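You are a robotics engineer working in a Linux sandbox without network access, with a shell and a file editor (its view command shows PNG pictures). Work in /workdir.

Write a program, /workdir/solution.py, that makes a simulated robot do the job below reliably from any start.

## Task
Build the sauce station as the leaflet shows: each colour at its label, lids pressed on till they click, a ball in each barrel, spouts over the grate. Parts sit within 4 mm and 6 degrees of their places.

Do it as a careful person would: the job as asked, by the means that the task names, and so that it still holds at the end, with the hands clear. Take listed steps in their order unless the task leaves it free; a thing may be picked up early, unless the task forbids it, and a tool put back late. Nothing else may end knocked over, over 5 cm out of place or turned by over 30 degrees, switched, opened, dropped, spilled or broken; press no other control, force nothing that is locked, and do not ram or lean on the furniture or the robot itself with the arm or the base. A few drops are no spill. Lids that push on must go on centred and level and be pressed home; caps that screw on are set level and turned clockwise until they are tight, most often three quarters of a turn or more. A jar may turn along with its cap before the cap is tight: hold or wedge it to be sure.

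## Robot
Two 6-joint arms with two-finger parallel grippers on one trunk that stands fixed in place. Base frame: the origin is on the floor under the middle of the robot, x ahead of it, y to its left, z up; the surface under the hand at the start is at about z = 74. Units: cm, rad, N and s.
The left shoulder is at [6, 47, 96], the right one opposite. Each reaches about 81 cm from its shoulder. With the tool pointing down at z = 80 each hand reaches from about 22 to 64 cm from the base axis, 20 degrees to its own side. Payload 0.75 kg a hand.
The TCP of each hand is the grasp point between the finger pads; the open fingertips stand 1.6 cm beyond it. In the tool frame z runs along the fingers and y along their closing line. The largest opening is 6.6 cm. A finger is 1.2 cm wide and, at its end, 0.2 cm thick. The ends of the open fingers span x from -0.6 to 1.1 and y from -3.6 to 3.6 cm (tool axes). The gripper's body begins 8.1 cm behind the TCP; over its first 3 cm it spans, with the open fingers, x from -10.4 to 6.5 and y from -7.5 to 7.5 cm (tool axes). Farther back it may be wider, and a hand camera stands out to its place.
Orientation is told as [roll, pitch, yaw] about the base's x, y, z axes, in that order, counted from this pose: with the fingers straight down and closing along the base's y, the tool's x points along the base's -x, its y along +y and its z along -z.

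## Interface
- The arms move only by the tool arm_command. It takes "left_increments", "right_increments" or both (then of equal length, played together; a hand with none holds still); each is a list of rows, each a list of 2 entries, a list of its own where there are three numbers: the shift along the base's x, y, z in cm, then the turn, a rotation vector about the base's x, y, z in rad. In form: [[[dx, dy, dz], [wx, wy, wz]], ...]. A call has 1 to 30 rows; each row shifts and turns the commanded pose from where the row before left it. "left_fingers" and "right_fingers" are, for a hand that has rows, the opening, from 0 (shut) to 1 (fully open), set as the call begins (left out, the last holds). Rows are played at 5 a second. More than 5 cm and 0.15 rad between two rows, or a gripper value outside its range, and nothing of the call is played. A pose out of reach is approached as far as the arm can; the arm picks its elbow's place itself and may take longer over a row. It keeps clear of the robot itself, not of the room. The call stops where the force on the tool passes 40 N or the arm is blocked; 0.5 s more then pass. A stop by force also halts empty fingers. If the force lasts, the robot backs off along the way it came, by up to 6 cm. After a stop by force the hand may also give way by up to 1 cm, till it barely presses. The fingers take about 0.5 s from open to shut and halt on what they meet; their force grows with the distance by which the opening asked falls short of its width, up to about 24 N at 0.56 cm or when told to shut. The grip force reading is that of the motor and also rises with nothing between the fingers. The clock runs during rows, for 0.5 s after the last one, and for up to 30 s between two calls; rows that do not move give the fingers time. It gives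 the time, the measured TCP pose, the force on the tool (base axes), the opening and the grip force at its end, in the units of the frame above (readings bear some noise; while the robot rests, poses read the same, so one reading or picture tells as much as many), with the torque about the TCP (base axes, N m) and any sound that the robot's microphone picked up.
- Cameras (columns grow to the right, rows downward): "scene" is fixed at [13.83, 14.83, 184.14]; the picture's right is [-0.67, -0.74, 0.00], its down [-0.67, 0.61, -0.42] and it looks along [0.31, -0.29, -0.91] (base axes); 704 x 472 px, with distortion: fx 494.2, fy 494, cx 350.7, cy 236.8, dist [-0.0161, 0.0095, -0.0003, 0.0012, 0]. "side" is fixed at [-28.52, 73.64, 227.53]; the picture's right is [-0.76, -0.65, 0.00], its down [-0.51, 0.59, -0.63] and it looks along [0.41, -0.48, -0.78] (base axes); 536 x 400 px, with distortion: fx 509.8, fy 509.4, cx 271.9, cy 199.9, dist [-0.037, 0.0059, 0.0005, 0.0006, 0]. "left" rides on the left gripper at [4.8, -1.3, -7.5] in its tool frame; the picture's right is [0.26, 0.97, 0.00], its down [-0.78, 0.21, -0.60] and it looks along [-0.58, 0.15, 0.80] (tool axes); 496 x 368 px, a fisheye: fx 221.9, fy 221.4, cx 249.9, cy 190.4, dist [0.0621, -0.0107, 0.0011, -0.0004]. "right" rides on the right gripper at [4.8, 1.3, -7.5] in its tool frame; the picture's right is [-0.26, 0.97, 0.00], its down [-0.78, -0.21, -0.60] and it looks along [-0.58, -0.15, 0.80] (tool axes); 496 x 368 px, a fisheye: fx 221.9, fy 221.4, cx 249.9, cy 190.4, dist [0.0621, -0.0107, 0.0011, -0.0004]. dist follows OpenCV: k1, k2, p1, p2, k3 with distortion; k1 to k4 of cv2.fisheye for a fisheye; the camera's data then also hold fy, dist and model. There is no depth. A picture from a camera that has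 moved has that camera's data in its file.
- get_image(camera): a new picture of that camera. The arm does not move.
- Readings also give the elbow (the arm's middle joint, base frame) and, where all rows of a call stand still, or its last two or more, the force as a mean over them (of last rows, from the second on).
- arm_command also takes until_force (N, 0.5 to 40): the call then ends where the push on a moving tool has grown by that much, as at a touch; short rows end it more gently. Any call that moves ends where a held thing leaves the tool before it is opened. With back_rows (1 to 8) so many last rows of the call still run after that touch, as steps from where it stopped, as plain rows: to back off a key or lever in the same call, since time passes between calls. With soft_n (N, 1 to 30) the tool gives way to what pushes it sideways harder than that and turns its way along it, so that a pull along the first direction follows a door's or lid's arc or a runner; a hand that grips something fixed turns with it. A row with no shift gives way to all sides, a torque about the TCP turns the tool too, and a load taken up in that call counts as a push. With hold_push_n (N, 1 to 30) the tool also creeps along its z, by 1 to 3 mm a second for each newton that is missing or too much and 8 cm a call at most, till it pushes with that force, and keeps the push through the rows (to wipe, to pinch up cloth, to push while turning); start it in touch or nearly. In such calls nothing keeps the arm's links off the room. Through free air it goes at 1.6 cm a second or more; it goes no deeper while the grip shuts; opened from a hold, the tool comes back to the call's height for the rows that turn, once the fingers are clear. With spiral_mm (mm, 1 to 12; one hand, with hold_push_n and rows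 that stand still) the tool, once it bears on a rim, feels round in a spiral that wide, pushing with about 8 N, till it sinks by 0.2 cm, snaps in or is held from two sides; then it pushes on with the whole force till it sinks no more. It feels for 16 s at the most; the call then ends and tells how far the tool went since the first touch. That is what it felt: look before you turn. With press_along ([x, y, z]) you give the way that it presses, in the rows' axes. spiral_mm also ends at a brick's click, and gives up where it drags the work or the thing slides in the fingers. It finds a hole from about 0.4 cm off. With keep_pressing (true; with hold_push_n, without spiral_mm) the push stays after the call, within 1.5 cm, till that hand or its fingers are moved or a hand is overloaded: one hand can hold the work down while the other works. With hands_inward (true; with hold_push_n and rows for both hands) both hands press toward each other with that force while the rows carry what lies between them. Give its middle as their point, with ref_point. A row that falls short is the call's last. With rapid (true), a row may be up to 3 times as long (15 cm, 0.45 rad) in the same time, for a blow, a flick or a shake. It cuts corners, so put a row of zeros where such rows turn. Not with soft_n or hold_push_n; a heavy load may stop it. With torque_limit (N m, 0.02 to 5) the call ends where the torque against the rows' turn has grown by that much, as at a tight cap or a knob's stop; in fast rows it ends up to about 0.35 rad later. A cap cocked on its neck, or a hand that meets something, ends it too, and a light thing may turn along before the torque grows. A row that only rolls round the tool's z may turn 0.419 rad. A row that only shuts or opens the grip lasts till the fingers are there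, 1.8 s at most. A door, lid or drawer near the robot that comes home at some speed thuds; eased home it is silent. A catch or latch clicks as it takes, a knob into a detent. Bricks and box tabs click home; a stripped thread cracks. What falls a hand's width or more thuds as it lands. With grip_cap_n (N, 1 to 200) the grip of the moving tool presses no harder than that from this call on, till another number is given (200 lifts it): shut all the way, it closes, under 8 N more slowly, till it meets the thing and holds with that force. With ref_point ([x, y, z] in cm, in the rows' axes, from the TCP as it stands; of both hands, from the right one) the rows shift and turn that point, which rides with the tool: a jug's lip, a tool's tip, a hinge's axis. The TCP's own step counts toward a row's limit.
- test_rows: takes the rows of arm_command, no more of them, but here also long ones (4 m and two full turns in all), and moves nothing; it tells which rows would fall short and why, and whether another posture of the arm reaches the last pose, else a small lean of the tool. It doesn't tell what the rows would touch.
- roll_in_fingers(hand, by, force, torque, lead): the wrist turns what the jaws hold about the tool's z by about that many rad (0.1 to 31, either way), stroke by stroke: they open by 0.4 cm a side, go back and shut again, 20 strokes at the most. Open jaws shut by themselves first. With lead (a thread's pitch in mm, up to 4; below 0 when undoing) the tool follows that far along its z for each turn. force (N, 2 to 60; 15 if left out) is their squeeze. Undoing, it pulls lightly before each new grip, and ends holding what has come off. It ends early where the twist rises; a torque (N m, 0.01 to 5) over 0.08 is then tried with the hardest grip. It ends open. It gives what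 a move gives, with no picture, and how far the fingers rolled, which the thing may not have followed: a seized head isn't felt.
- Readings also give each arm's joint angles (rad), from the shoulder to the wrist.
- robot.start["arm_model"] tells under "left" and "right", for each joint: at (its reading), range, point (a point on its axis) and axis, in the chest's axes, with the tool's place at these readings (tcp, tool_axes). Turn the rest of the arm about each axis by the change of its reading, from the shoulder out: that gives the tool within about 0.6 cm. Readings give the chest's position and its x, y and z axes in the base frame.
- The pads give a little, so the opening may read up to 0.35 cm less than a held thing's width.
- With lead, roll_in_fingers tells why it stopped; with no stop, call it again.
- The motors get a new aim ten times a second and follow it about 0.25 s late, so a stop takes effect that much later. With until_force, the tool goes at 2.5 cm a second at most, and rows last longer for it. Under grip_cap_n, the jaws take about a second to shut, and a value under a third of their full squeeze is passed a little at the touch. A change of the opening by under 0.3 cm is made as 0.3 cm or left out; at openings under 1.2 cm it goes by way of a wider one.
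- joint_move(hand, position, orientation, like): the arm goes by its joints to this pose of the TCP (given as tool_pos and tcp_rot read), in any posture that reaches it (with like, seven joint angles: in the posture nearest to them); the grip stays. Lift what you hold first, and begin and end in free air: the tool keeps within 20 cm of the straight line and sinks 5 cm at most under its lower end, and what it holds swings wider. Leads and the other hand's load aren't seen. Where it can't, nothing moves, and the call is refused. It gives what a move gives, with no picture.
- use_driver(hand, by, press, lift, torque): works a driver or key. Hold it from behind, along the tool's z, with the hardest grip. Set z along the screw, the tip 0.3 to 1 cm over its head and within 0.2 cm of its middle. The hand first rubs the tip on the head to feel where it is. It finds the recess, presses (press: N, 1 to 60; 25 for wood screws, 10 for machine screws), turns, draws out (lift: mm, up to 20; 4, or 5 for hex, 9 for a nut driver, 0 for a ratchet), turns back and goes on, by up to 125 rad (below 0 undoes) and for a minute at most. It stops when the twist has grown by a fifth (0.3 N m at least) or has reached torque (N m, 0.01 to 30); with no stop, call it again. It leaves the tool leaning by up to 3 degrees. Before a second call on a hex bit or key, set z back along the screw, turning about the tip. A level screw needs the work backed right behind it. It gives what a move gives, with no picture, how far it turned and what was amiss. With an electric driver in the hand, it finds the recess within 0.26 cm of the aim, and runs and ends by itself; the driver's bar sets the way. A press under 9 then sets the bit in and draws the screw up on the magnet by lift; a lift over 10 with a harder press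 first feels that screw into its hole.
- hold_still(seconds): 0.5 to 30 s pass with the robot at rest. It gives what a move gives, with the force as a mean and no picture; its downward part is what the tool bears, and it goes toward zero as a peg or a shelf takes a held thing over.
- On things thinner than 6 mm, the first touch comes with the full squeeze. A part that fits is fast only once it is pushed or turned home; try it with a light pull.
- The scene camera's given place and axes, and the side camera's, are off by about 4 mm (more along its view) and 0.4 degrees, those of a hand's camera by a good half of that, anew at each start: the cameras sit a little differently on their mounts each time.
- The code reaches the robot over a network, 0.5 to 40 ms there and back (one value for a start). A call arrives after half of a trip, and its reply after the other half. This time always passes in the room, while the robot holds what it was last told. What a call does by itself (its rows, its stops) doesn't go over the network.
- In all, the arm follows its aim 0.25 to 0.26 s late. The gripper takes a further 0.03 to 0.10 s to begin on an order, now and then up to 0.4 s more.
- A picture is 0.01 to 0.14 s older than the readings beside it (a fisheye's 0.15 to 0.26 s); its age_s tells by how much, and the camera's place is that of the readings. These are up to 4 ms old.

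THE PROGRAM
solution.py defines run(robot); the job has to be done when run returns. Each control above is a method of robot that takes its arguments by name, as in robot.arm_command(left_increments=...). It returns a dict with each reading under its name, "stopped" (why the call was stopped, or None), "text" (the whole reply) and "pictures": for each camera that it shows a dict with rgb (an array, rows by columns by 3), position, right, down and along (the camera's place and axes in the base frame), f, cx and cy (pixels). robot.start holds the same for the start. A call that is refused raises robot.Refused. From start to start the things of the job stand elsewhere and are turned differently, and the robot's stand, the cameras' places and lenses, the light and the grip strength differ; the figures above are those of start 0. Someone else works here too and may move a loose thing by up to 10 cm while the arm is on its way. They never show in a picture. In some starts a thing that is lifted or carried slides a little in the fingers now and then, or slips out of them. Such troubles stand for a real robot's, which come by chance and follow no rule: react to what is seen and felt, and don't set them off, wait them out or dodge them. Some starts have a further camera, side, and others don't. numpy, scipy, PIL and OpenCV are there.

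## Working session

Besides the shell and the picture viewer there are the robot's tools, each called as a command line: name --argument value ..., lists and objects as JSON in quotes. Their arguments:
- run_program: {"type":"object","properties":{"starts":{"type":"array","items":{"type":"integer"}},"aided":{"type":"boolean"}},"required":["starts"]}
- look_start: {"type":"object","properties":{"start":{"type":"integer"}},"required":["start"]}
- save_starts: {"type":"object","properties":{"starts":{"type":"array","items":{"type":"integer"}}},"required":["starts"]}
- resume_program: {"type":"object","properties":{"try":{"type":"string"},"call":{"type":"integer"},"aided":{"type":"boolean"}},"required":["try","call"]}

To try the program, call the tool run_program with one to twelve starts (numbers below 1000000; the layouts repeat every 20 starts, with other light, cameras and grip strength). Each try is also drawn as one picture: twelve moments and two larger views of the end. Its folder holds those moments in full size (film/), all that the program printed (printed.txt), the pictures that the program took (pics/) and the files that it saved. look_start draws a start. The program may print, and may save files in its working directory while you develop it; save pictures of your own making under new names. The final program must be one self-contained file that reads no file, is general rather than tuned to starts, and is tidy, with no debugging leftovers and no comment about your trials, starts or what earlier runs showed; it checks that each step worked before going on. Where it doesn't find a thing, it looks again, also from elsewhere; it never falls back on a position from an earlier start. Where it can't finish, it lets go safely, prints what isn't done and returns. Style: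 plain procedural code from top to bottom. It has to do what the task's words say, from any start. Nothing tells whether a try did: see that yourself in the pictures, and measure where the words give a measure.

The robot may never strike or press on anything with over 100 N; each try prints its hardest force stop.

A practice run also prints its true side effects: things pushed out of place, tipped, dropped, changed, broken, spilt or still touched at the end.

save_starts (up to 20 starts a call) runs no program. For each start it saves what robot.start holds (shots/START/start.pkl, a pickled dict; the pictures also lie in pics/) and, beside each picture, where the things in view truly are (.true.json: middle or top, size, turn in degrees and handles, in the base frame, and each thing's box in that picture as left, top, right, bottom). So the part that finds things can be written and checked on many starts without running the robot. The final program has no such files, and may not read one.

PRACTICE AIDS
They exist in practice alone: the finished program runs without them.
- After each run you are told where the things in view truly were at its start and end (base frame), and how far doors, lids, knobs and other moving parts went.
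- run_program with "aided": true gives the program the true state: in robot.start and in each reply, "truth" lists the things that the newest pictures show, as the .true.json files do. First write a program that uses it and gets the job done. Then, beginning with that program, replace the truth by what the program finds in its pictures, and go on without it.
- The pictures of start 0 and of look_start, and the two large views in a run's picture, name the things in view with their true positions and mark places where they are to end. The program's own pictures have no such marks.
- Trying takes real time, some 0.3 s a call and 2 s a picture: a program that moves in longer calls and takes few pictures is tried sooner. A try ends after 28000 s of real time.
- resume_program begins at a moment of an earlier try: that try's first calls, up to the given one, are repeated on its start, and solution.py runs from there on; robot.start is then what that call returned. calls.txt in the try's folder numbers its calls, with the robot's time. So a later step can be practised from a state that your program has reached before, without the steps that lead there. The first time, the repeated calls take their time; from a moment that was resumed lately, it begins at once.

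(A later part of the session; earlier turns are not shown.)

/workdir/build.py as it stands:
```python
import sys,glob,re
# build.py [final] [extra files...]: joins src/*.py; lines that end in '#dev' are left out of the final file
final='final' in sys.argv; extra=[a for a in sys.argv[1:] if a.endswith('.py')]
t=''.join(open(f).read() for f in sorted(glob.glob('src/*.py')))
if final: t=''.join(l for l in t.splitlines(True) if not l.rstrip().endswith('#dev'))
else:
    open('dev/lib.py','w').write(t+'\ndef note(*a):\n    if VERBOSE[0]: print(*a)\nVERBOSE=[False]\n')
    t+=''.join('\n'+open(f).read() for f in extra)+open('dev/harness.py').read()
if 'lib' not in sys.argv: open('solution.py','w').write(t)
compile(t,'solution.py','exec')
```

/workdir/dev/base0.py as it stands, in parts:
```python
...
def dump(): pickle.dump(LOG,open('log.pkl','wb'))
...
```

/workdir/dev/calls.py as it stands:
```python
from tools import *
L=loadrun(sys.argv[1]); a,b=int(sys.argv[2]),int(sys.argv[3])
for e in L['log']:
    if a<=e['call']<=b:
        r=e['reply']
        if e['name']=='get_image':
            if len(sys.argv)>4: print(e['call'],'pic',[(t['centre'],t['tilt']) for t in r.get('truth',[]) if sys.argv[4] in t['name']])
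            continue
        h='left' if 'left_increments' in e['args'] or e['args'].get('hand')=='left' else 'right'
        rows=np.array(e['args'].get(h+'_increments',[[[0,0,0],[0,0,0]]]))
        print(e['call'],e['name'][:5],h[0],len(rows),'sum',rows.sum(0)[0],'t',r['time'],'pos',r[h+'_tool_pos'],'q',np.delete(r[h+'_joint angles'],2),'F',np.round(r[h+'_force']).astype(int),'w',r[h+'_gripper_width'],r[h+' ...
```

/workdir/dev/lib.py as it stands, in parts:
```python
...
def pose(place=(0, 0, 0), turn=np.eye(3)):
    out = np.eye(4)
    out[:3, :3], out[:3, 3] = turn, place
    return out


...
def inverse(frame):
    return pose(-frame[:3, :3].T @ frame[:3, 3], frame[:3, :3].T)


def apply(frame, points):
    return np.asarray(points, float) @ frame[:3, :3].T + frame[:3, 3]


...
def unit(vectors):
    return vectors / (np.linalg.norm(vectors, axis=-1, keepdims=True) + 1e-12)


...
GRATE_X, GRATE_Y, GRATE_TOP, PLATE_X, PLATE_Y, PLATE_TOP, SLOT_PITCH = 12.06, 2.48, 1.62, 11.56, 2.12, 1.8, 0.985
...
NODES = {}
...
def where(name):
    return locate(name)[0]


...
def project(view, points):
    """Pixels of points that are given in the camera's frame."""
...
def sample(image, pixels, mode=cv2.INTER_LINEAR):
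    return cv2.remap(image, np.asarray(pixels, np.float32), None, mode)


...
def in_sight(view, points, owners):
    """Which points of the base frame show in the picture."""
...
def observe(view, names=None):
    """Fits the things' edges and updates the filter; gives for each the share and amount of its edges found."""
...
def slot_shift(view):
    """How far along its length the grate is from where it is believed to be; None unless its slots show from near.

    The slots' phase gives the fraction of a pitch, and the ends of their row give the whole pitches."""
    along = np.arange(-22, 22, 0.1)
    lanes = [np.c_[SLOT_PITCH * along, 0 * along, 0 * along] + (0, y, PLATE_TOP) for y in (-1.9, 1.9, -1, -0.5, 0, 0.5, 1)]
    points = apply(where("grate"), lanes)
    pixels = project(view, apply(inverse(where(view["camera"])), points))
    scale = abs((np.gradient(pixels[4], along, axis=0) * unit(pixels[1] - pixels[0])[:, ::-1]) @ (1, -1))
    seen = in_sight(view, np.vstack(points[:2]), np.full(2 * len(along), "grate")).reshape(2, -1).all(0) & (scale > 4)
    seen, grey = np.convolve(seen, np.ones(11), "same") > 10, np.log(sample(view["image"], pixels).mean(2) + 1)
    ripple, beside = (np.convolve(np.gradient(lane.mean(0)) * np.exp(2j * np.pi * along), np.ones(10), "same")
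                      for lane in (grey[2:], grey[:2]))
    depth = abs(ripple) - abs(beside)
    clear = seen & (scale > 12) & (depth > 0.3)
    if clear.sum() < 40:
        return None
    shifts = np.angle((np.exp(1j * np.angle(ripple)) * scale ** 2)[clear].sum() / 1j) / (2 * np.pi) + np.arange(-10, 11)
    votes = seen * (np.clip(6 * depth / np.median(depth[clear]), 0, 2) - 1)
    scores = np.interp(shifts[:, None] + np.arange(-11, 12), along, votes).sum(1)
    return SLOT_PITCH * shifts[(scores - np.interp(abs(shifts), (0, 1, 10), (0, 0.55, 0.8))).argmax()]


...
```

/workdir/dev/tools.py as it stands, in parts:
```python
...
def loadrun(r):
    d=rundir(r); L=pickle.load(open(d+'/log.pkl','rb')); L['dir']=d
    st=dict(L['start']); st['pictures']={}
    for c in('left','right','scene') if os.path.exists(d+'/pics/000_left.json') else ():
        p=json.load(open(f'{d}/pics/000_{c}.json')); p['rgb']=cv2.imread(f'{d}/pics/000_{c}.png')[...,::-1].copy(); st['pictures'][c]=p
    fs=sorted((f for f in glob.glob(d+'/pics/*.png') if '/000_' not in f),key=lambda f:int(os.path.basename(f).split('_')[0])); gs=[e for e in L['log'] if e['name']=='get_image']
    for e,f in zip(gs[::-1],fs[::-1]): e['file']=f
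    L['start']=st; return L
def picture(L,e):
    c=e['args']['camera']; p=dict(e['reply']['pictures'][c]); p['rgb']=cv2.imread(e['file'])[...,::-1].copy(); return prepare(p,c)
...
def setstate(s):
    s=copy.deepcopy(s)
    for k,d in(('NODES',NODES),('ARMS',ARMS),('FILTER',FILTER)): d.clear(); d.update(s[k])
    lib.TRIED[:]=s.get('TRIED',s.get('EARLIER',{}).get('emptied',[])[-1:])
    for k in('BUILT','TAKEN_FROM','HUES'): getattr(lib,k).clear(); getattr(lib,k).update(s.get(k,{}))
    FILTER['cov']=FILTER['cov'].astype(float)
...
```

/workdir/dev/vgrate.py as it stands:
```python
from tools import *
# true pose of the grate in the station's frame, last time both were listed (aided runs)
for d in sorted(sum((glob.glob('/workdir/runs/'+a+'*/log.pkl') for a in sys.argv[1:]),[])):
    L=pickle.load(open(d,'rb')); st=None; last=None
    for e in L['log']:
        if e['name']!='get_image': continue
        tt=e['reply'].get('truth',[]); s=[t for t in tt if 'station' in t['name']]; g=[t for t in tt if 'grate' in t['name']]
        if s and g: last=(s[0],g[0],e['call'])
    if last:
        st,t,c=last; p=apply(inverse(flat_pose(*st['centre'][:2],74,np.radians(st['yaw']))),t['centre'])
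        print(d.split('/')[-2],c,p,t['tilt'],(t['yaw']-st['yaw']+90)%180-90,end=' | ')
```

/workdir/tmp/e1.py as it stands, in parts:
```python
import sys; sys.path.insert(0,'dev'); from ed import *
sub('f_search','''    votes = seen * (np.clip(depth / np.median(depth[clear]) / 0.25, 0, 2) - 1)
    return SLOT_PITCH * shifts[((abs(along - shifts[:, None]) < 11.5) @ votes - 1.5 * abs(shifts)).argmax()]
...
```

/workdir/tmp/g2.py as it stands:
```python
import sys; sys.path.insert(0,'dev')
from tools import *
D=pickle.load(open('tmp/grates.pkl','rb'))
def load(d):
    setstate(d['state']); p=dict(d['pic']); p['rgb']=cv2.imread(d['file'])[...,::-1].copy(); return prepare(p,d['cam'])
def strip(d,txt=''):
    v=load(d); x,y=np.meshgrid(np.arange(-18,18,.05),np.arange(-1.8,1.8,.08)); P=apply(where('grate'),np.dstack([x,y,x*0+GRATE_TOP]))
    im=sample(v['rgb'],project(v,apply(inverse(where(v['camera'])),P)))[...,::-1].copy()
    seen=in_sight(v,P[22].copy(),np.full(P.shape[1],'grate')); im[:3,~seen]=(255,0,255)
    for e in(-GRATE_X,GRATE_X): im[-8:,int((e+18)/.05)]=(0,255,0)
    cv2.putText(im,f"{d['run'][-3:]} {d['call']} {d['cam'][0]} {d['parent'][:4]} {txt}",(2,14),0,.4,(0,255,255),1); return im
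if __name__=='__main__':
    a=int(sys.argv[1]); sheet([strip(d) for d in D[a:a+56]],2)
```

```bash
cd /workdir; for d in runs/028*; do echo -n "${d: -3}: "; grep "placed plunger" $d/notes.txt | awk '{printf "%s%s/%s ", $1,$(NF-1), $NF} END {print ""}'; grep -E "placed grate|slid " $d/notes.txt | tr '\n' '|'; echo; done; ./py dev/vgrate.py 028; echo; ./py dev/verify.py 028;  sed -n '/plan grate/,/^\[19[0-9]\]/p' runs/028_start242/notes.txt | grep -v slots | cut -c1-150
```

```text
161: [694]0.61/1.15 [721]0.47/0.37 [751]0.49/-0.02 [757]1.46/1.63 [764]1.12/0.45 [769]1.15/0.14 
[34] slid 0.52|[68] placed grate [-0.16 -0.   -0.06] 0.89 -179.95|
164: [724]0.76/-0.54 [761]0.75/-0.02 [794]0.33/-0.37 [799]0.99/-0.19 [804]0.99/-0.21 [809]0.71/-0.54 
[99] slid 1.19|[139] placed grate [-0.08 -0.21  0.16] 0.49 -0.01|
166: [678]0.72/1.14 [715]0.74/0.32 [747]0.27/0.08 [753]1.59/1.46 [758]1.53/0.52 [763]0.86/-0.09 
[60] slid 5.15|[98] placed grate [-0.16  0.01 -0.02] 0.23 179.86|
168: [639]0.7/0.4 [674]0.79/-0.01 [722]0.64/-0.14 [728]1.66/0.66 [735]1.44/0.18 [740]1./0.04 
[36] slid 0.66|[72] placed grate [-0.23  0.1   0.02] 0.27 -179.99|
210: [689]0.52/1.2 [732]0.15/6.8 [762]0.29/-0.04 [789]0.64/-0.42 [795]1.19/2.19 [800]1.37/-0.45 [805]1.31/-0.53 
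[35] slid 0.16|[81] placed grate [-0.16 -0.03 -0.03] 0.17 -179.77|
219: [714]0.79/-0.19 [743]0.74/-0.09 [786]0.6/-0.12 [792]1.17/-0.09 [797]1.05/-0.27 [802]0.86/5.02 [834]0.43/-0.07 
[68] slid 1.22|[99] placed grate [ 0.01 -0.16  0.22] 0.19 -0.1|
225: [742]1.02/2.09 [777]0.81/-0.24 [813]1.2/0.33 [819]0.99/2.85 [826]0.96/-0.56 [831]1.55/0.22 
[63] slid 9.22|[99] placed grate [-0.15  0.01 -0.12] 0.4 -179.73|
242: [768]0.61/-0.06 [803]1.07/0.06 [831]1.21/-0.1 [837]1.34/-0.19 [844]1.82/0.08 [849]1.29/-0.18 
[129] slid 4.97|[175] placed grate [-0.26  1.89  0.01] 1.18 179.75|[189] placed grate [-0.17 -0.17  0.02] 0.69 179.74|
028_start161 769 [-0.04 -4.6   2.1 ] 0 0.0 | 
161 gra1 z2.1-2.1 y0 t0 | jar3 z6.2-6.2 byr t0 | lid2 z11.4-11.4 by t0 | bar3 z8.4-8.4 t0 | bal3 z4.4-4.4 | spr3 z14.9-14.9 t0 | plu3 z14.4-14.4 byr y1 t0
164 gra? | jar3 z6.2-6.2 byr t0 | lid? | bar3 z8.4-8.4 t0 | bal3 z4.4-4.4 | spr3 z14.8-14.9 t0 | plu3 z14.3-14.4 byr y1 t0
166 gra? | jar3 z6.2-6.2 byr t0 | lid? | bar3 z8.4-8.4 t0 | bal3 z4.4-4.4 | spr3 z14.9-14.9 t0 | plu3 z14.4-14.4 byr y1 t0
168 gra? | jar3 z6.2-6.2 byr t0 | lid? | bar3 z8.4-8.4 t0 | bal3 z4.4-4.4 | spr3 z14.9-14.9 t0 | plu3 z14.4-14.4 byr y0 t0
210 gra? | jar3 z6.2-6.2 byr t0 | lid? | bar3 z8.4-8.5 t0 | bal3 z4.4-4.5 | spr3 z14.9-15.0 t0 | plu3 z14.4-14.5 byr y2 t0
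219 gra? | jar3 z6.2-6.2 byr t0 | lid? | bar3 z8.4-8.4 t0 | bal3 z4.4-4.4 | spr3 z14.9-14.9 t0 | plu3 z14.4-14.4 byr y0 t0
225 gra? | jar3 z6.2-6.2 byr t0 | lid? | bar3 z8.4-8.4 t0 | bal3 z4.4-4.4 | spr3 z14.9-14.9 t0 | plu3 z14.4-14.4 byr y3 t0
242 gra? | jar3 z6.2-6.2 byr t0 | lid? | bar3 z8.4-8.4 t0 | bal3 z4.4-4.4 | spr3 z14.9-14.9 t0 | plu3 z14.4-14.4 byr y0 t0
[133] plan grate right 13.34 10.05 1
[136] slot shift right camera 0.03
[136] before grate 0.67
[138] slot shift right camera 0.
[138] before grate 0.72
[139] down [ 0.06 -0.01  0.25]
[144] at grip [-0.08 -0.01 -0.31]
[145] grip grate 4.95
[147] slot shift right camera 0.04
[147] lifted grate 0.85 4.92
[147] place grate 1 4.65 180.
[154] slot shift right camera 0.02
[154] align [ 0.2  -0.22  1.32] [ 0.51  0.39 -0.21] [0.61, 0.71] [0.6, 0.65]
[161] slot shift right camera 0.02
[161] align [-0.14 -0.03 -0.14] [ 0.3  -0.26 -0.16] [0.65, 0.72] [0.57, 0.67]
[168] slot shift right camera 0.01
[168] align [-0.06  0.03  0.09] [-0.32 -0.52  0.47] [0.65, 0.7] [0.6, 0.65]
[170] lowered 0.36 [-0.08 -0.11 -0.3 ] 15.58
[174] inspect grate left 0.79
[175] slot shift right camera 1.83
[175] slot shift right camera -0.01
[175] inspect grate right 0.66
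[175] placed grate [-0.26  1.89  0.01] 1.18 179.75
[175] MISHAP grate the grate does not sit right
[187] slot shift left camera 0.01
[188] slot shift left camera 0.02
[188] inspect grate left 0.6
[189] inspect grate right 0.75
[189] placed grate [-0.17 -0.17  0.02] 0.69 179.74
[193] plan jar 1 left 6.21 50. 2
```

```bash
cd /workdir && ./py dev/see.py 242 3 620 168 170 174 175 175:grate:14+ 187; ./py dev/calls.py 242 168 186 | cut -c1-170
```

```text
169 arm_c r 7 sum [-0.59 -0.33 -3.36] t 366.2 pos [35.15, -5.84, 78.29] q [ 1.09  0.74  1.44 -0.42  0.97 -0.16] F [-1 -2  6] w 4.92 33.0  
171 arm_c r 4 sum [0 0 0] t 368.2 pos [35.19, -5.79, 78.25] q [ 1.09  0.74  1.44 -0.43  0.96 -0.16] F [2 2 2] w 5.74 0.0  
172 arm_c r 7 sum [0.3  0.55 6.35] t 370.1 pos [35.21, -5.69, 82.43] q [ 1.09  0.66  1.43 -0.4   1.04 -0.21] F [ 0 -1 -4] w 5.74 0.1  
173 arm_c r 5 sum [-0.08  0.02  2.18] t 371.6 pos [35.25, -5.5, 84.61] q [ 1.09  0.63  1.41 -0.39  1.09 -0.23] F [ 1  0 -5] w 6.6 0.1  
176 arm_c l 6 sum [ 0.12 -0.09  4.58] t 374.5 pos [38.45, 13.29, 90.09] q [ 0.57  0.29  1.93  0.97  0.73 -1.68] F [-1  0 -6] w 6.6 0.0  
177 arm_c r 6 sum [-0.01  0.05  3.29] t 376.2 pos [35.23, -5.41, 87.9] q [ 1.09  0.58  1.37 -0.37  1.15 -0.27] F [ 0  0 -6] w 6.6 0.0  
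178 arm_c r 30 sum [ -0.73 -41.78  15.39] t 383.0 pos [35.1, -46.51, 105.36] q [ 0.06 -0.31  1.93 -0.06  1.4  -0.07] F [8 1 1] w 6.6 0.0  
179 arm_c r 13 sum [-4.26 -3.4   0.6 ] t 386.1 pos [30.74, -50.14, 106.0] q [-0.12 -0.46  2.02 -0.    1.43 -0.04] F [7 0 3] w 6.6 0.1  
180 arm_c l 28 sum [-2.82 -5.02 -5.56] t 392.3 pos [35.81, 8.31, 85.93] q [ 0.9   0.57  1.41  0.05  1.16 -0.05] F [-7  9  1] w 6.6 0.1  
182 arm_c l 12 sum [-0.05  0.09 -8.16] t 396.0 pos [35.86, 8.08, 78.27] q [ 0.9   0.71  1.45  0.05  0.98 -0.04] F [ 0 -2  2] w 0.0 23.6  
183 arm_c l 12 sum [ 0.2  -4.05  0.31] t 398.9 pos [35.96, 4.76, 78.06] q [ 0.94  0.8   1.28  0.04  1.07 -0.05] F [-9 16  5] w 0.0 23.3  
184 arm_c l 12 sum [0.33 3.53 1.79] t 401.8 pos [35.94, 8.12, 78.28] q [ 0.9   0.71  1.45  0.05  0.98 -0.05] F [ 8 -9 -4] w 0.0 23.4  
185 arm_c l 12 sum [-0.15  0.1   8.22] t 404.7 pos [35.85, 8.21, 86.2] q [ 0.9   0.57  1.41  0.05  1.16 -0.05] F [-1  1 -5] w 0.0 23.0  
186 arm_c l 12 sum [-1.3  -4.83 -5.98] t 408.6 pos [34.9, 3.17, 82.1] q [0.95 0.83 1.08 0.12 1.33 0.43] F [-8 12  0] w 6.6 0.1  
```

View /workdir/tmp/a.png

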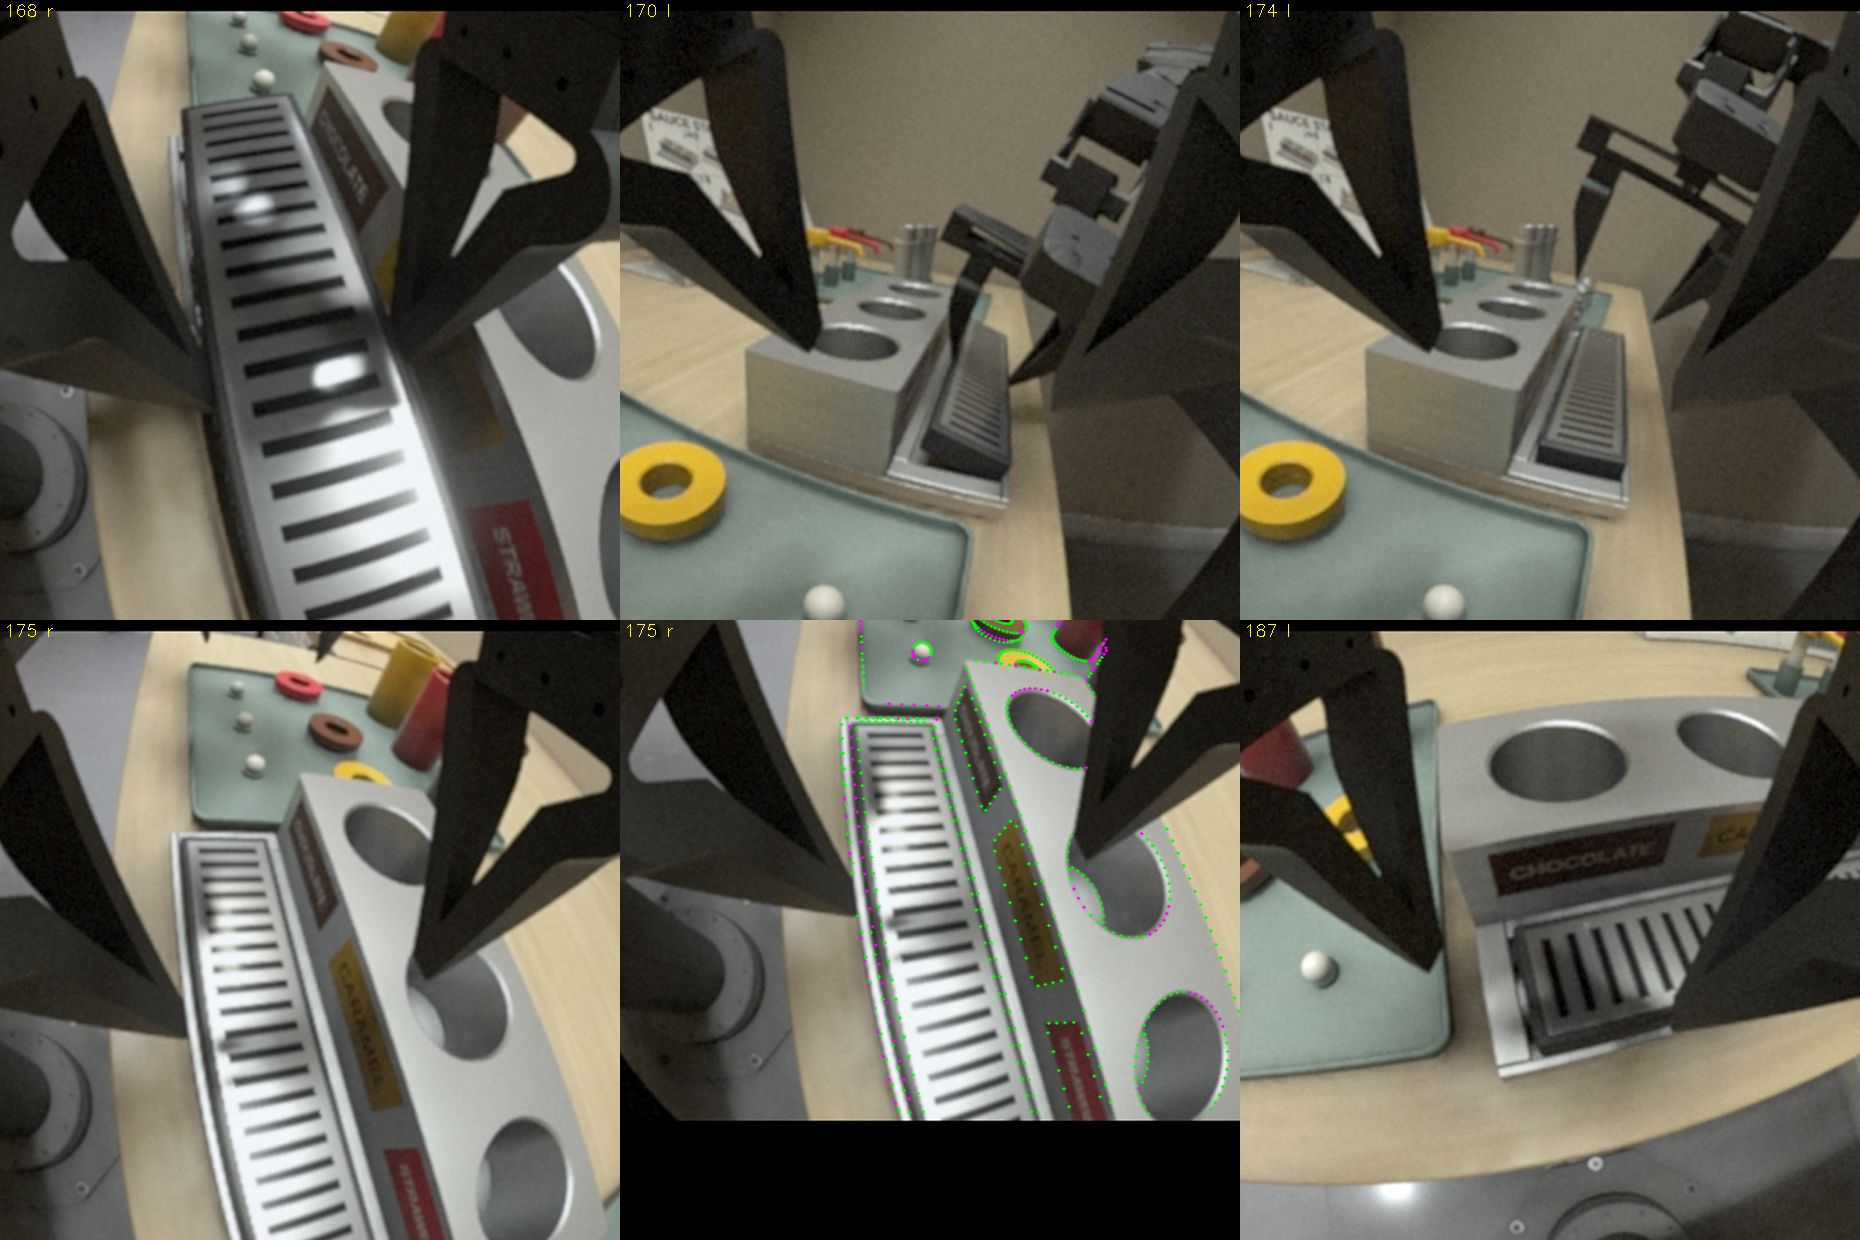

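```bash
cd /workdir && cat > tmp/g18.py <<'EOF'
import sys; sys.path.insert(0,'dev'); sys.path.insert(0,'tmp')
from g2 import *
D2=pickle.load(open('tmp/grates2.pkl','rb'))
along = np.arange(-22, 22, 0.1)
def feats(view):
    lanes = [np.c_[SLOT_PITCH * along, 0 * along, 0 * along] + (0, y, PLATE_TOP) for y in (-1.9, 1.9, -1, -0.5, 0, 0.5, 1)]
    points = apply(where("grate"), lanes)
    pixels = project(view, apply(inverse(where(view["camera"])), points))
    scale = abs((np.gradient(pixels[4], along, axis=0) * unit(pixels[1] - pixels[0])[:, ::-1]) @ (1, -1))
    seen = in_sight(view, np.vstack(points[:2]), np.full(2 * len(along), "grate")).reshape(2, -1).all(0) & (scale > 4)
    return np.convolve(seen, np.ones(11), "same") > 10, scale, np.log(sample(view["image"], pixels).mean(2) + 1)
F=[]; rng=np.random.default_rng(0)
def add(v,tag):
    p0=NODES['grate']['pose'].copy()
    for s in (0,0,0,0.4,-0.4,0.8,-0.8,1.5,-1.5,3,-3,5,-5):
        NODES['grate']['pose']=p0@pose((-s,rng.normal()*.05,rng.normal()*.05)); F.append((*tag,s,feats(v)))
for d in D2: add(load(d),(d['run'][-3:],d['call'],d['cam'],d['parent']))
for d in sorted(glob.glob('runs/028*')):
    L=loadrun(d); n=0
    for e in L['log']:
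        if e['name']!='get_image' or ('grate',1) in e['state']['BUILT'] or 'grate' not in e['state']['NODES']: continue
        if e['state']['NODES']['grate']['parent'] not in('right','station') : continue
        setstate(e['state']); v=picture(L,e); observe(v); s=slot_shift(v)
        if s is None: continue
        s=(s+.49)%.985-.49; NODES['grate']['pose']=NODES['grate']['pose']@pose((s,0,0)); add(v,(d[-3:]+'n',e['call'],e['args']['camera'],NODES['grate']['parent']))
pickle.dump(F,open('tmp/feats2.pkl','wb')); print(len(F)//13)
EOF
./py tmp/g18.py; cat > tmp/g19.py <<'EOF'
import pickle,numpy as np,collections
np.set_printoptions(precision=2,suppress=True,linewidth=200)
F=pickle.load(open('tmp/feats2.pkl','rb')); along = np.arange(-22, 22, 0.1); w=np.exp(2j*np.pi*along)
rp=lambda p:np.convolve(np.gradient(p)*w,np.ones(10),'same')
def dec(f,mode,gain,toll,show=False):
    seen,scale,grey=f
    ripple=rp(grey[2:].mean(0)); depth=abs(ripple)-abs(rp(grey[:2].mean(0)))
    if mode&1: depth=abs(ripple)-np.maximum(abs(rp(grey[0])),abs(rp(grey[1])))
    clear = seen & (scale > 12) & (depth > 0.3)
    if clear.sum()<40: return None
    ph=np.angle((np.exp(1j * np.angle(ripple)) * scale ** 2)[clear].sum() / 1j)
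    if mode&2: depth=depth-abs(ripple)+(ripple*np.exp(-1j*ph)/1j).real
    shifts = ph / (2 * np.pi) + np.arange(-10, 11)
    votes = seen * (np.clip(gain*depth / np.median(depth[clear]), 0, 2) - 1)
    if mode&4: votes=votes*np.clip(scale/9,0,1)
    if show: print(np.interp(shifts[10]+np.arange(8,17),along,depth/np.median(depth[clear])),np.interp(shifts[10]+np.arange(8,17),along,scale))
    sc=np.interp(shifts[:,None]+np.arange(-11,12),along,votes).sum(1)
    return .985*shifts[(sc-np.interp(abs(shifts),(0,1,10),toll)).argmax()]
for f in F[::13]:
    if f[:2] in(('242n',175),('210',68),('216',138)):
        for m in range(4): dec(f[5],m,6,(0,.55,.8),True)
for mode in range(8):
  for gain in(6,8):
   for toll in((0,.55,.8),(0,.4,3)):
    bad=collections.Counter(); pics=collections.Counter()
    for run,call,cam,par,s,f in F:
        r=dec(f,mode,gain,toll)
        if r is None: bad['none']+=1
        elif abs(r-s)>.4: bad[par[:3],'zero' if s==0 else 'off']+=1; pics[run,call]+=1
    print(mode,gain,toll,dict(bad),len(pics))
EOF
./py tmp/g19.py
```

```text
177
[ 0.65  0.72  0.6   0.68  0.21  0.1  -0.01 -0.01  0.  ] [9.77 9.19 8.63 8.11 7.61 7.15 6.71 6.31 5.93]
[ 0.66  0.73  0.6   0.68  0.17  0.03 -0.13 -0.01  0.  ] [9.77 9.19 8.63 8.11 7.61 7.15 6.71 6.31 5.93]
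[ 0.3   0.25  0.03 -0.07 -0.75  0.03 -0.22 -0.01 -0.01] [9.77 9.19 8.63 8.11 7.61 7.15 6.71 6.31 5.93]
[ 0.3   0.25  0.02 -0.08 -0.8  -0.04 -0.34 -0.01 -0.01] [9.77 9.19 8.63 8.11 7.61 7.15 6.71 6.31 5.93]
[ 0.67  0.56  0.4   0.13  0.01  0.    0.02  0.02 -0.  ] [8.49 7.93 7.41 6.92 6.47 6.06 5.68 5.32 5.  ]
[ 0.68  0.56  0.4   0.13  0.   -0.19 -0.09  0.02 -0.  ] [8.49 7.93 7.41 6.92 6.47 6.06 5.68 5.32 5.  ]
[ 0.62  0.5   0.36  0.08  0.   -0.12 -0.12 -0.02 -0.  ] [8.49 7.93 7.41 6.92 6.47 6.06 5.68 5.32 5.  ]
[ 0.64  0.49  0.36  0.07 -0.01 -0.32 -0.24 -0.02 -0.01] [8.49 7.93 7.41 6.92 6.47 6.06 5.68 5.32 5.  ]
[ 0.79  0.76  0.75  0.67  0.19  0.36  0.08 -0.    0.  ] [9.61 9.06 8.53 8.03 7.55 7.1  6.68 6.29 5.92]
[ 0.78  0.77  0.76  0.67 -0.02  0.02  0.02 -0.01 -0.  ] [9.61 9.06 8.53 8.03 7.55 7.1  6.68 6.29 5.92]
[ 0.71  0.64  0.64  0.49 -1.23  0.09 -0.09 -0.01 -0.  ] [9.61 9.06 8.53 8.03 7.55 7.1  6.68 6.29 5.92]
[ 0.71  0.66  0.64  0.49 -1.5  -0.26 -0.16 -0.02 -0.01] [9.61 9.06 8.53 8.03 7.55 7.1  6.68 6.29 5.92]
0 6 (0, 0.55, 0.8) {('sta', 'off'): 33, ('rig', 'off'): 1, ('sta', 'zero'): 3} 7
0 6 (0, 0.4, 3) {('rig', 'off'): 4, ('sta', 'zero'): 4, ('sta', 'off'): 30} 9
0 8 (0, 0.55, 0.8) {('rig', 'off'): 8, ('sta', 'off'): 43, ('sta', 'zero'): 7} 11
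0 8 (0, 0.4, 3) {('rig', 'off'): 8, ('sta', 'off'): 39, ('sta', 'zero'): 6} 12
1 6 (0, 0.55, 0.8) {('sta', 'off'): 14} 2
1 6 (0, 0.4, 3) {('sta', 'off'): 10} 2
1 8 (0, 0.55, 0.8) {('sta', 'off'): 13} 2
1 8 (0, 0.4, 3) {('sta', 'zero'): 2, ('sta', 'off'): 14} 3
2 6 (0, 0.55, 0.8) {('sta', 'zero'): 7, ('sta', 'off'): 50, ('rig', 'off'): 70, ('rig', 'zero'): 17, ('tab', 'off'): 1} 45
2 6 (0, 0.4, 3) {('sta', 'zero'): 8, ('sta', 'off'): 49, ('rig', 'off'): 73, ('pum', 'off'): 1, ('rig', 'zero'): 17, ('tab', 'off'): 2} 47
2 8 (0, 0.55, 0.8) {('sta', 'zero'): 7, ('sta', 'off'): 49, ('rig', 'off'): 57, ('rig', 'zero'): 17, ('tab', 'off'): 1} 39
2 8 (0, 0.4, 3) {('sta', 'zero'): 7, ('sta', 'off'): 48, ('rig', 'off'): 57, ('rig', 'zero'): 17, ('tab', 'off'): 1} 37
3 6 (0, 0.55, 0.8) {('sta', 'zero'): 8, ('sta', 'off'): 47, ('rig', 'off'): 70, ('rig', 'zero'): 17, ('tab', 'off'): 1} 44
3 6 (0, 0.4, 3) {('sta', 'zero'): 8, ('sta', 'off'): 46, ('rig', 'off'): 74, ('rig', 'zero'): 17, ('tab', 'off'): 2} 46
3 8 (0, 0.55, 0.8) {('sta', 'zero'): 7, ('sta', 'off'): 43, ('rig', 'off'): 60, ('rig', 'zero'): 17, ('tab', 'off'): 1} 38
3 8 (0, 0.4, 3) {('sta', 'zero'): 8, ('sta', 'off'): 43, ('rig', 'off'): 61, ('rig', 'zero'): 17, ('tab', 'off'): 1} 37
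4 6 (0, 0.55, 0.8) {('sta', 'off'): 33, ('rig', 'off'): 1, ('sta', 'zero'): 3} 7
4 6 (0, 0.4, 3) {('rig', 'off'): 4, ('sta', 'off'): 31, ('sta', 'zero'): 3} 10
4 8 (0, 0.55, 0.8) {('rig', 'off'): 7, ('sta', 'off'): 41, ('sta', 'zero'): 5} 11
4 8 (0, 0.4, 3) {('rig', 'off'): 15, ('sta', 'off'): 38, ('sta', 'zero'): 6} 17
5 6 (0, 0.55, 0.8) {('sta', 'off'): 14} 2
5 6 (0, 0.4, 3) {('sta', 'off'): 10} 2
5 8 (0, 0.55, 0.8) {('sta', 'off'): 13} 2
5 8 (0, 0.4, 3) {('sta', 'zero'): 2, ('sta', 'off'): 14} 3
6 6 (0, 0.55, 0.8) {('sta', 'zero'): 7, ('sta', 'off'): 50, ('rig', 'off'): 73, ('rig', 'zero'): 17, ('tab', 'off'): 1} 46
6 6 (0, 0.4, 3) {('sta', 'zero'): 7, ('sta', 'off'): 49, ('rig', 'off'): 73, ('pum', 'off'): 1, ('rig', 'zero'): 17, ('tab', 'off'): 2} 48
6 8 (0, 0.55, 0.8) {('sta', 'zero'): 7, ('sta', 'off'): 49, ('rig', 'off'): 58, ('rig', 'zero'): 16, ('tab', 'off'): 1} 39
6 8 (0, 0.4, 3) {('sta', 'zero'): 7, ('sta', 'off'): 48, ('rig', 'off'): 56, ('rig', 'zero'): 17, ('tab', 'off'): 1} 37
7 6 (0, 0.55, 0.8) {('sta', 'zero'): 7, ('sta', 'off'): 46, ('rig', 'off'): 75, ('rig', 'zero'): 17, ('tab', 'off'): 1} 45
7 6 (0, 0.4, 3) {('sta', 'zero'): 8, ('sta', 'off'): 46, ('rig', 'off'): 76, ('pum', 'off'): 1, ('rig', 'zero'): 17, ('tab', 'off'): 2} 46
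7 8 (0, 0.55, 0.8) {('sta', 'zero'): 7, ('sta', 'off'): 42, ('rig', 'off'): 59, ('rig', 'zero'): 17, ('tab', 'off'): 1} 38
7 8 (0, 0.4, 3) {('sta', 'zero'): 7, ('sta', 'off'): 42, ('rig', 'off'): 59, ('rig', 'zero'): 17, ('tab', 'off'): 1} 37
```

```bash
cd /workdir && cat > tmp/e7.py <<'EOF'
import sys; sys.path.insert(0,'dev'); from ed import *
sub('f_search','''    ripple, beside = (np.convolve(np.gradient(lane.mean(0)) * np.exp(2j * np.pi * along), np.ones(10), "same")
                      for lane in (grey[2:], grey[:2]))
    depth = abs(ripple) - abs(beside)
''','''    ripple, *beside = (np.convolve(np.gradient(lane) * np.exp(2j * np.pi * along), np.ones(10), "same")
                       for lane in (grey[2:].mean(0), grey[0], grey[1]))
    depth = abs(ripple) - np.abs(beside).max(0)
''')
sub('f_search','(0, 0.55, 0.8)','(0, 0.5, 2)')
EOF
python tmp/e7.py; python build.py lib; ./py tmp/g10.py | awk '{print $1, $(NF>16?10:10), $11, $12, $13}' | tr '\n' ';'; echo; sed -n '/^\[10[0-9]\]/,/^\[15[0-9]\]/p' runs/028_start225/notes.txt | cut -c1-160; echo; sed -n '/^\[69[0-9]\]/,/^\[74[0-9]\]/p' runs/028_start225/notes.txt | cut -c1-160
```

```text
161 | r [-0.76 -4.64;163 r [-0.11 -4.67 1.18];166 r [ 0.04 -4.72;171 | r [-0.03 -4.48;160 r [ 0.02 -4.72;162 r [-5.76 -4.64 1.13];164 r [-0.14 -4.67 1.27];167 r [-0.02 -4.67 1.18];168 | r [ 0.12;169 r [-0.06 -4.65 1.24];173 r [-0.08 -4.69 1.31];175 r [-0.08 -4.72 1.22];200 r [ 0.02 -4.7;201 r [ 0.14 -4.7;203 r [-0.12 -4.68 1.2;205 s0 | r [;206 r [ 0.01 -4.7;210 | r [-0.5 -4.6;211 | r [-0.08 -4.67;212 r [ 0.06 -4.74;214 r [-0.16 -4.71 1.3;216 | r [-0. -4.69;217 r [-0.08 -4.61 1.18];219 r [-0.14 -4.71 1.21];223 r [-0.14 -4.68 1.2;225 r [-0.04 -4.72 1.22];
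[104] plan jar 1 left 7.39 50. 2
[108] before jar 1 0.75
[110] before jar 1 0.72
[111] down [-0.12  0.02 -0.22]
[112] at grip [0.08 0.01 0.04]
[113] grip jar 5.25
[115] lifted jar 1 0.68 5.25
[115] place jar 1 2 1.62 310.
[120] astray right {'jar 1': 0.4} 0.25
[121] align [-0.16  0.27  1.  ] [ 1.02  0.66 -0.12] [0.61, 0.48] [0.65, None]
[121] MISHAP jar 1 a pose is out of reach
[123] place jar 1 2 inf 0.
[123] place jar 1 1 0.36 340.
[123] tight route right -0.3 [3.77 2.88] {}
[129] align [-0.26 -0.3   1.44] [ 2.24 -2.46  0.27] [0.56, 0.64] [0.64, 0.52]
[136] align [ 0.06 -0.06  0.23] [-0.19  0.43  0.25] [0.55, 0.64] [0.64, 0.46]
[138] lowered 1.2 [ 0.03  0.05 -0.05] 0.08
[140] lowered 5.36 [ 0.1  -0.08  0.2 ] 0.49
[144] inspect jar 1 left 0.74
[145] inspect jar 1 right 0.71
[145] placed jar 1 [ 0.    0.02 -0.08] 0.25 -20.16
[145] MISHAP jar 1 the jar has only got as far as a nearer seat
[147] plan jar 1 left 11.74 55. 2
[150] before jar 1 0.76

[694] align [-0.07  0.2  -0.13] [-1.27 -1.12  0.22] [0.41, 0.6] [0.64, None]
[700] astray left {'plunger 2': 0.4} 0.02
[701] align [ 0.08  0.03 -0.29] [-1.14 -1.09 -0.01] [0.4, 0.58] [0.62, None]
[703] astray left {'plunger 2': 0.39} 0.02
[703] lowered 1.2 [-0.11 -0.06 -0.15] 0.48
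[705] astray left {'plunger 2': 0.38} 0.06
[705] lowered 4.97 [-0.01  0.19  0.53] 0.31
[705] MISHAP plunger 2 the plunger does not go in
[707] place plunger 2 0 3.44 0.
[712] align [-0.19  0.05  3.53] [ 0.29 -0.17  5.55] [0.49, 0.63] [0.66, None]
[719] align [-0.12 -0.09  0.06] [ 0.06  0.01 -0.21] [0.48, 0.63] [0.63, None]
[726] align [ 0.1   0.37 -0.02] [-0.38  0.42 -0.11] [0.43, 0.6] [0.66, None]
[733] align [ 0.01  0.07 -0.34] [ 0.04 -0.22  0.14] [0.44, 0.6] [0.63, None]
[735] lowered 1.2 [-0.   -0.01 -0.32] 0.29
[737] astray left {'plunger 2': 0.39} -0.04
[737] lowered 4.97 [0.07 0.16 0.16] 0.38
[741] inspect plunger 2 left 0.46
```

```bash
cd /workdir && sed -n '/^\[71[0-9]\]/,/^\[73[3-9]\]/p' runs/028_start210/notes.txt | cut -c1-160; echo;  sed -n '/^\[77[0-9]\]/,/^\[80[3-9]\]/p' runs/028_start219/notes.txt | cut -c1-160; echo; sed -n '/^\[61[0-9]\]/,/^\[64[3-9]\]/p' runs/028_start164/notes.txt | cut -c1-160
```

```text
[712] align [0.08 0.12 0.17] [-0.53  0.35 -0.2 ] [0.53, 0.51] [0.71, 0.74]
[719] align [0.02 0.12 0.32] [-0.64  0.4  -0.3 ] [0.55, 0.51] [0.72, 0.73]
[723] align [ 0.1  -0.02 -0.02] [0.06 0.11 0.15] [0.56, 0.5] [0.7, 0.72]
[725] lowered 1.2 [-0.   -0.06  0.  ] 0.12
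[727] lowered 4.97 [-0.02  0.18  0.18] 0.17
[731] inspect plunger 0 left 0.51
[732] inspect plunger 0 right 0.49
[732] placed plunger 0 [-0.05  0.01  0.07] 0.15 6.8
[732] MISHAP plunger 0 the plunger does not sit right
[734] plan plunger 0 right 8.7 20. 1

[770] align [0.14 0.14 0.18] [-0.4   0.13  0.33] [0.37, 0.53] [0.51, 0.7]
[777] align [0.09 0.05 0.06] [-0.3  -0.05  0.35] [0.38, 0.52] [0.5, 0.69]
[779] lowered 1.2 [0.03 0.08 0.13] 0.2
[781] lowered 4.97 [0.07 0.3  0.2 ] 0.66
[785] inspect plunger 2 left 0.49
[786] inspect plunger 2 right 0.58
[786] placed plunger 2 [0.01 0.04 0.14] 0.6 -0.12
[791] inspect plunger 1 left None
[792] inspect plunger 1 right 0.63
[792] placed plunger 1 [ 0.03 -0.14  0.03] 1.17 -0.09
[796] inspect plunger 0 left None
[797] inspect plunger 0 right 0.56
[797] placed plunger 0 [ 0.02 -0.16  0.11] 1.05 -0.27
[801] inspect plunger 2 left None
[802] inspect plunger 2 right 0.49
[802] placed plunger 2 [-0.02 -0.02  0.09] 0.86 5.02
[802] plan plunger 2 right 8.34 15. 0
[805] before plunger 2 0.61

[613] align [-0.03 -0.15 -0.17] [ 0.46 -0.12  0.52] [0.31, 0.36] [0.64, 0.76]
[620] align [ 0.03 -0.02 -0.54] [0.23 0.08 0.17] [0.39, 0.37] [0.61, 0.8]
[627] align [ 0.02 -0.01 -0.06] [-0.    0.15  0.48] [0.38, 0.38] [0.61, 0.8]
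[629] lowered 1.79 [0.25 0.38 1.  ] 1.37
[629] MISHAP spring 1 the spring does not go in
[631] place spring 1 1 0.1 320.
[636] align [ 0.01 -0.1   1.47] [-0.52 -0.18 -0.21] [0.41, 0.46] [0.62, 0.85]
[642] align [-0.02  0.01  0.03] [-0.2  -0.03 -0.35] [0.37, 0.43] [0.65, 0.79]
[644] lowered 1.79 [0.07 0.24 0.12] 0.53
```

```bash
cd /workdir && python build.py final && wc -l solution.py && awk 'length($0)>128' solution.py | wc -l && grep -n "note(\|_Proxy\|#dev\|print(" solution.py; python -c "
import re
s=open('/workdir/solution.py').read()
print('triple blank', len(re.findall(r'\n\n\n\n',s)))
compile(s,'s','exec')
"; cp solution.py tmp/sol_029.py; ls runs | tail -5
```

```text
2302 solution.py
0
2299:        print("The sauce station is built.")
2301:        print(f"Stopped because {trouble}. Steps not done: {', '.join(to_do)}.")
triple blank 0
028_start168
028_start210
028_start219
028_start225
028_start242
```

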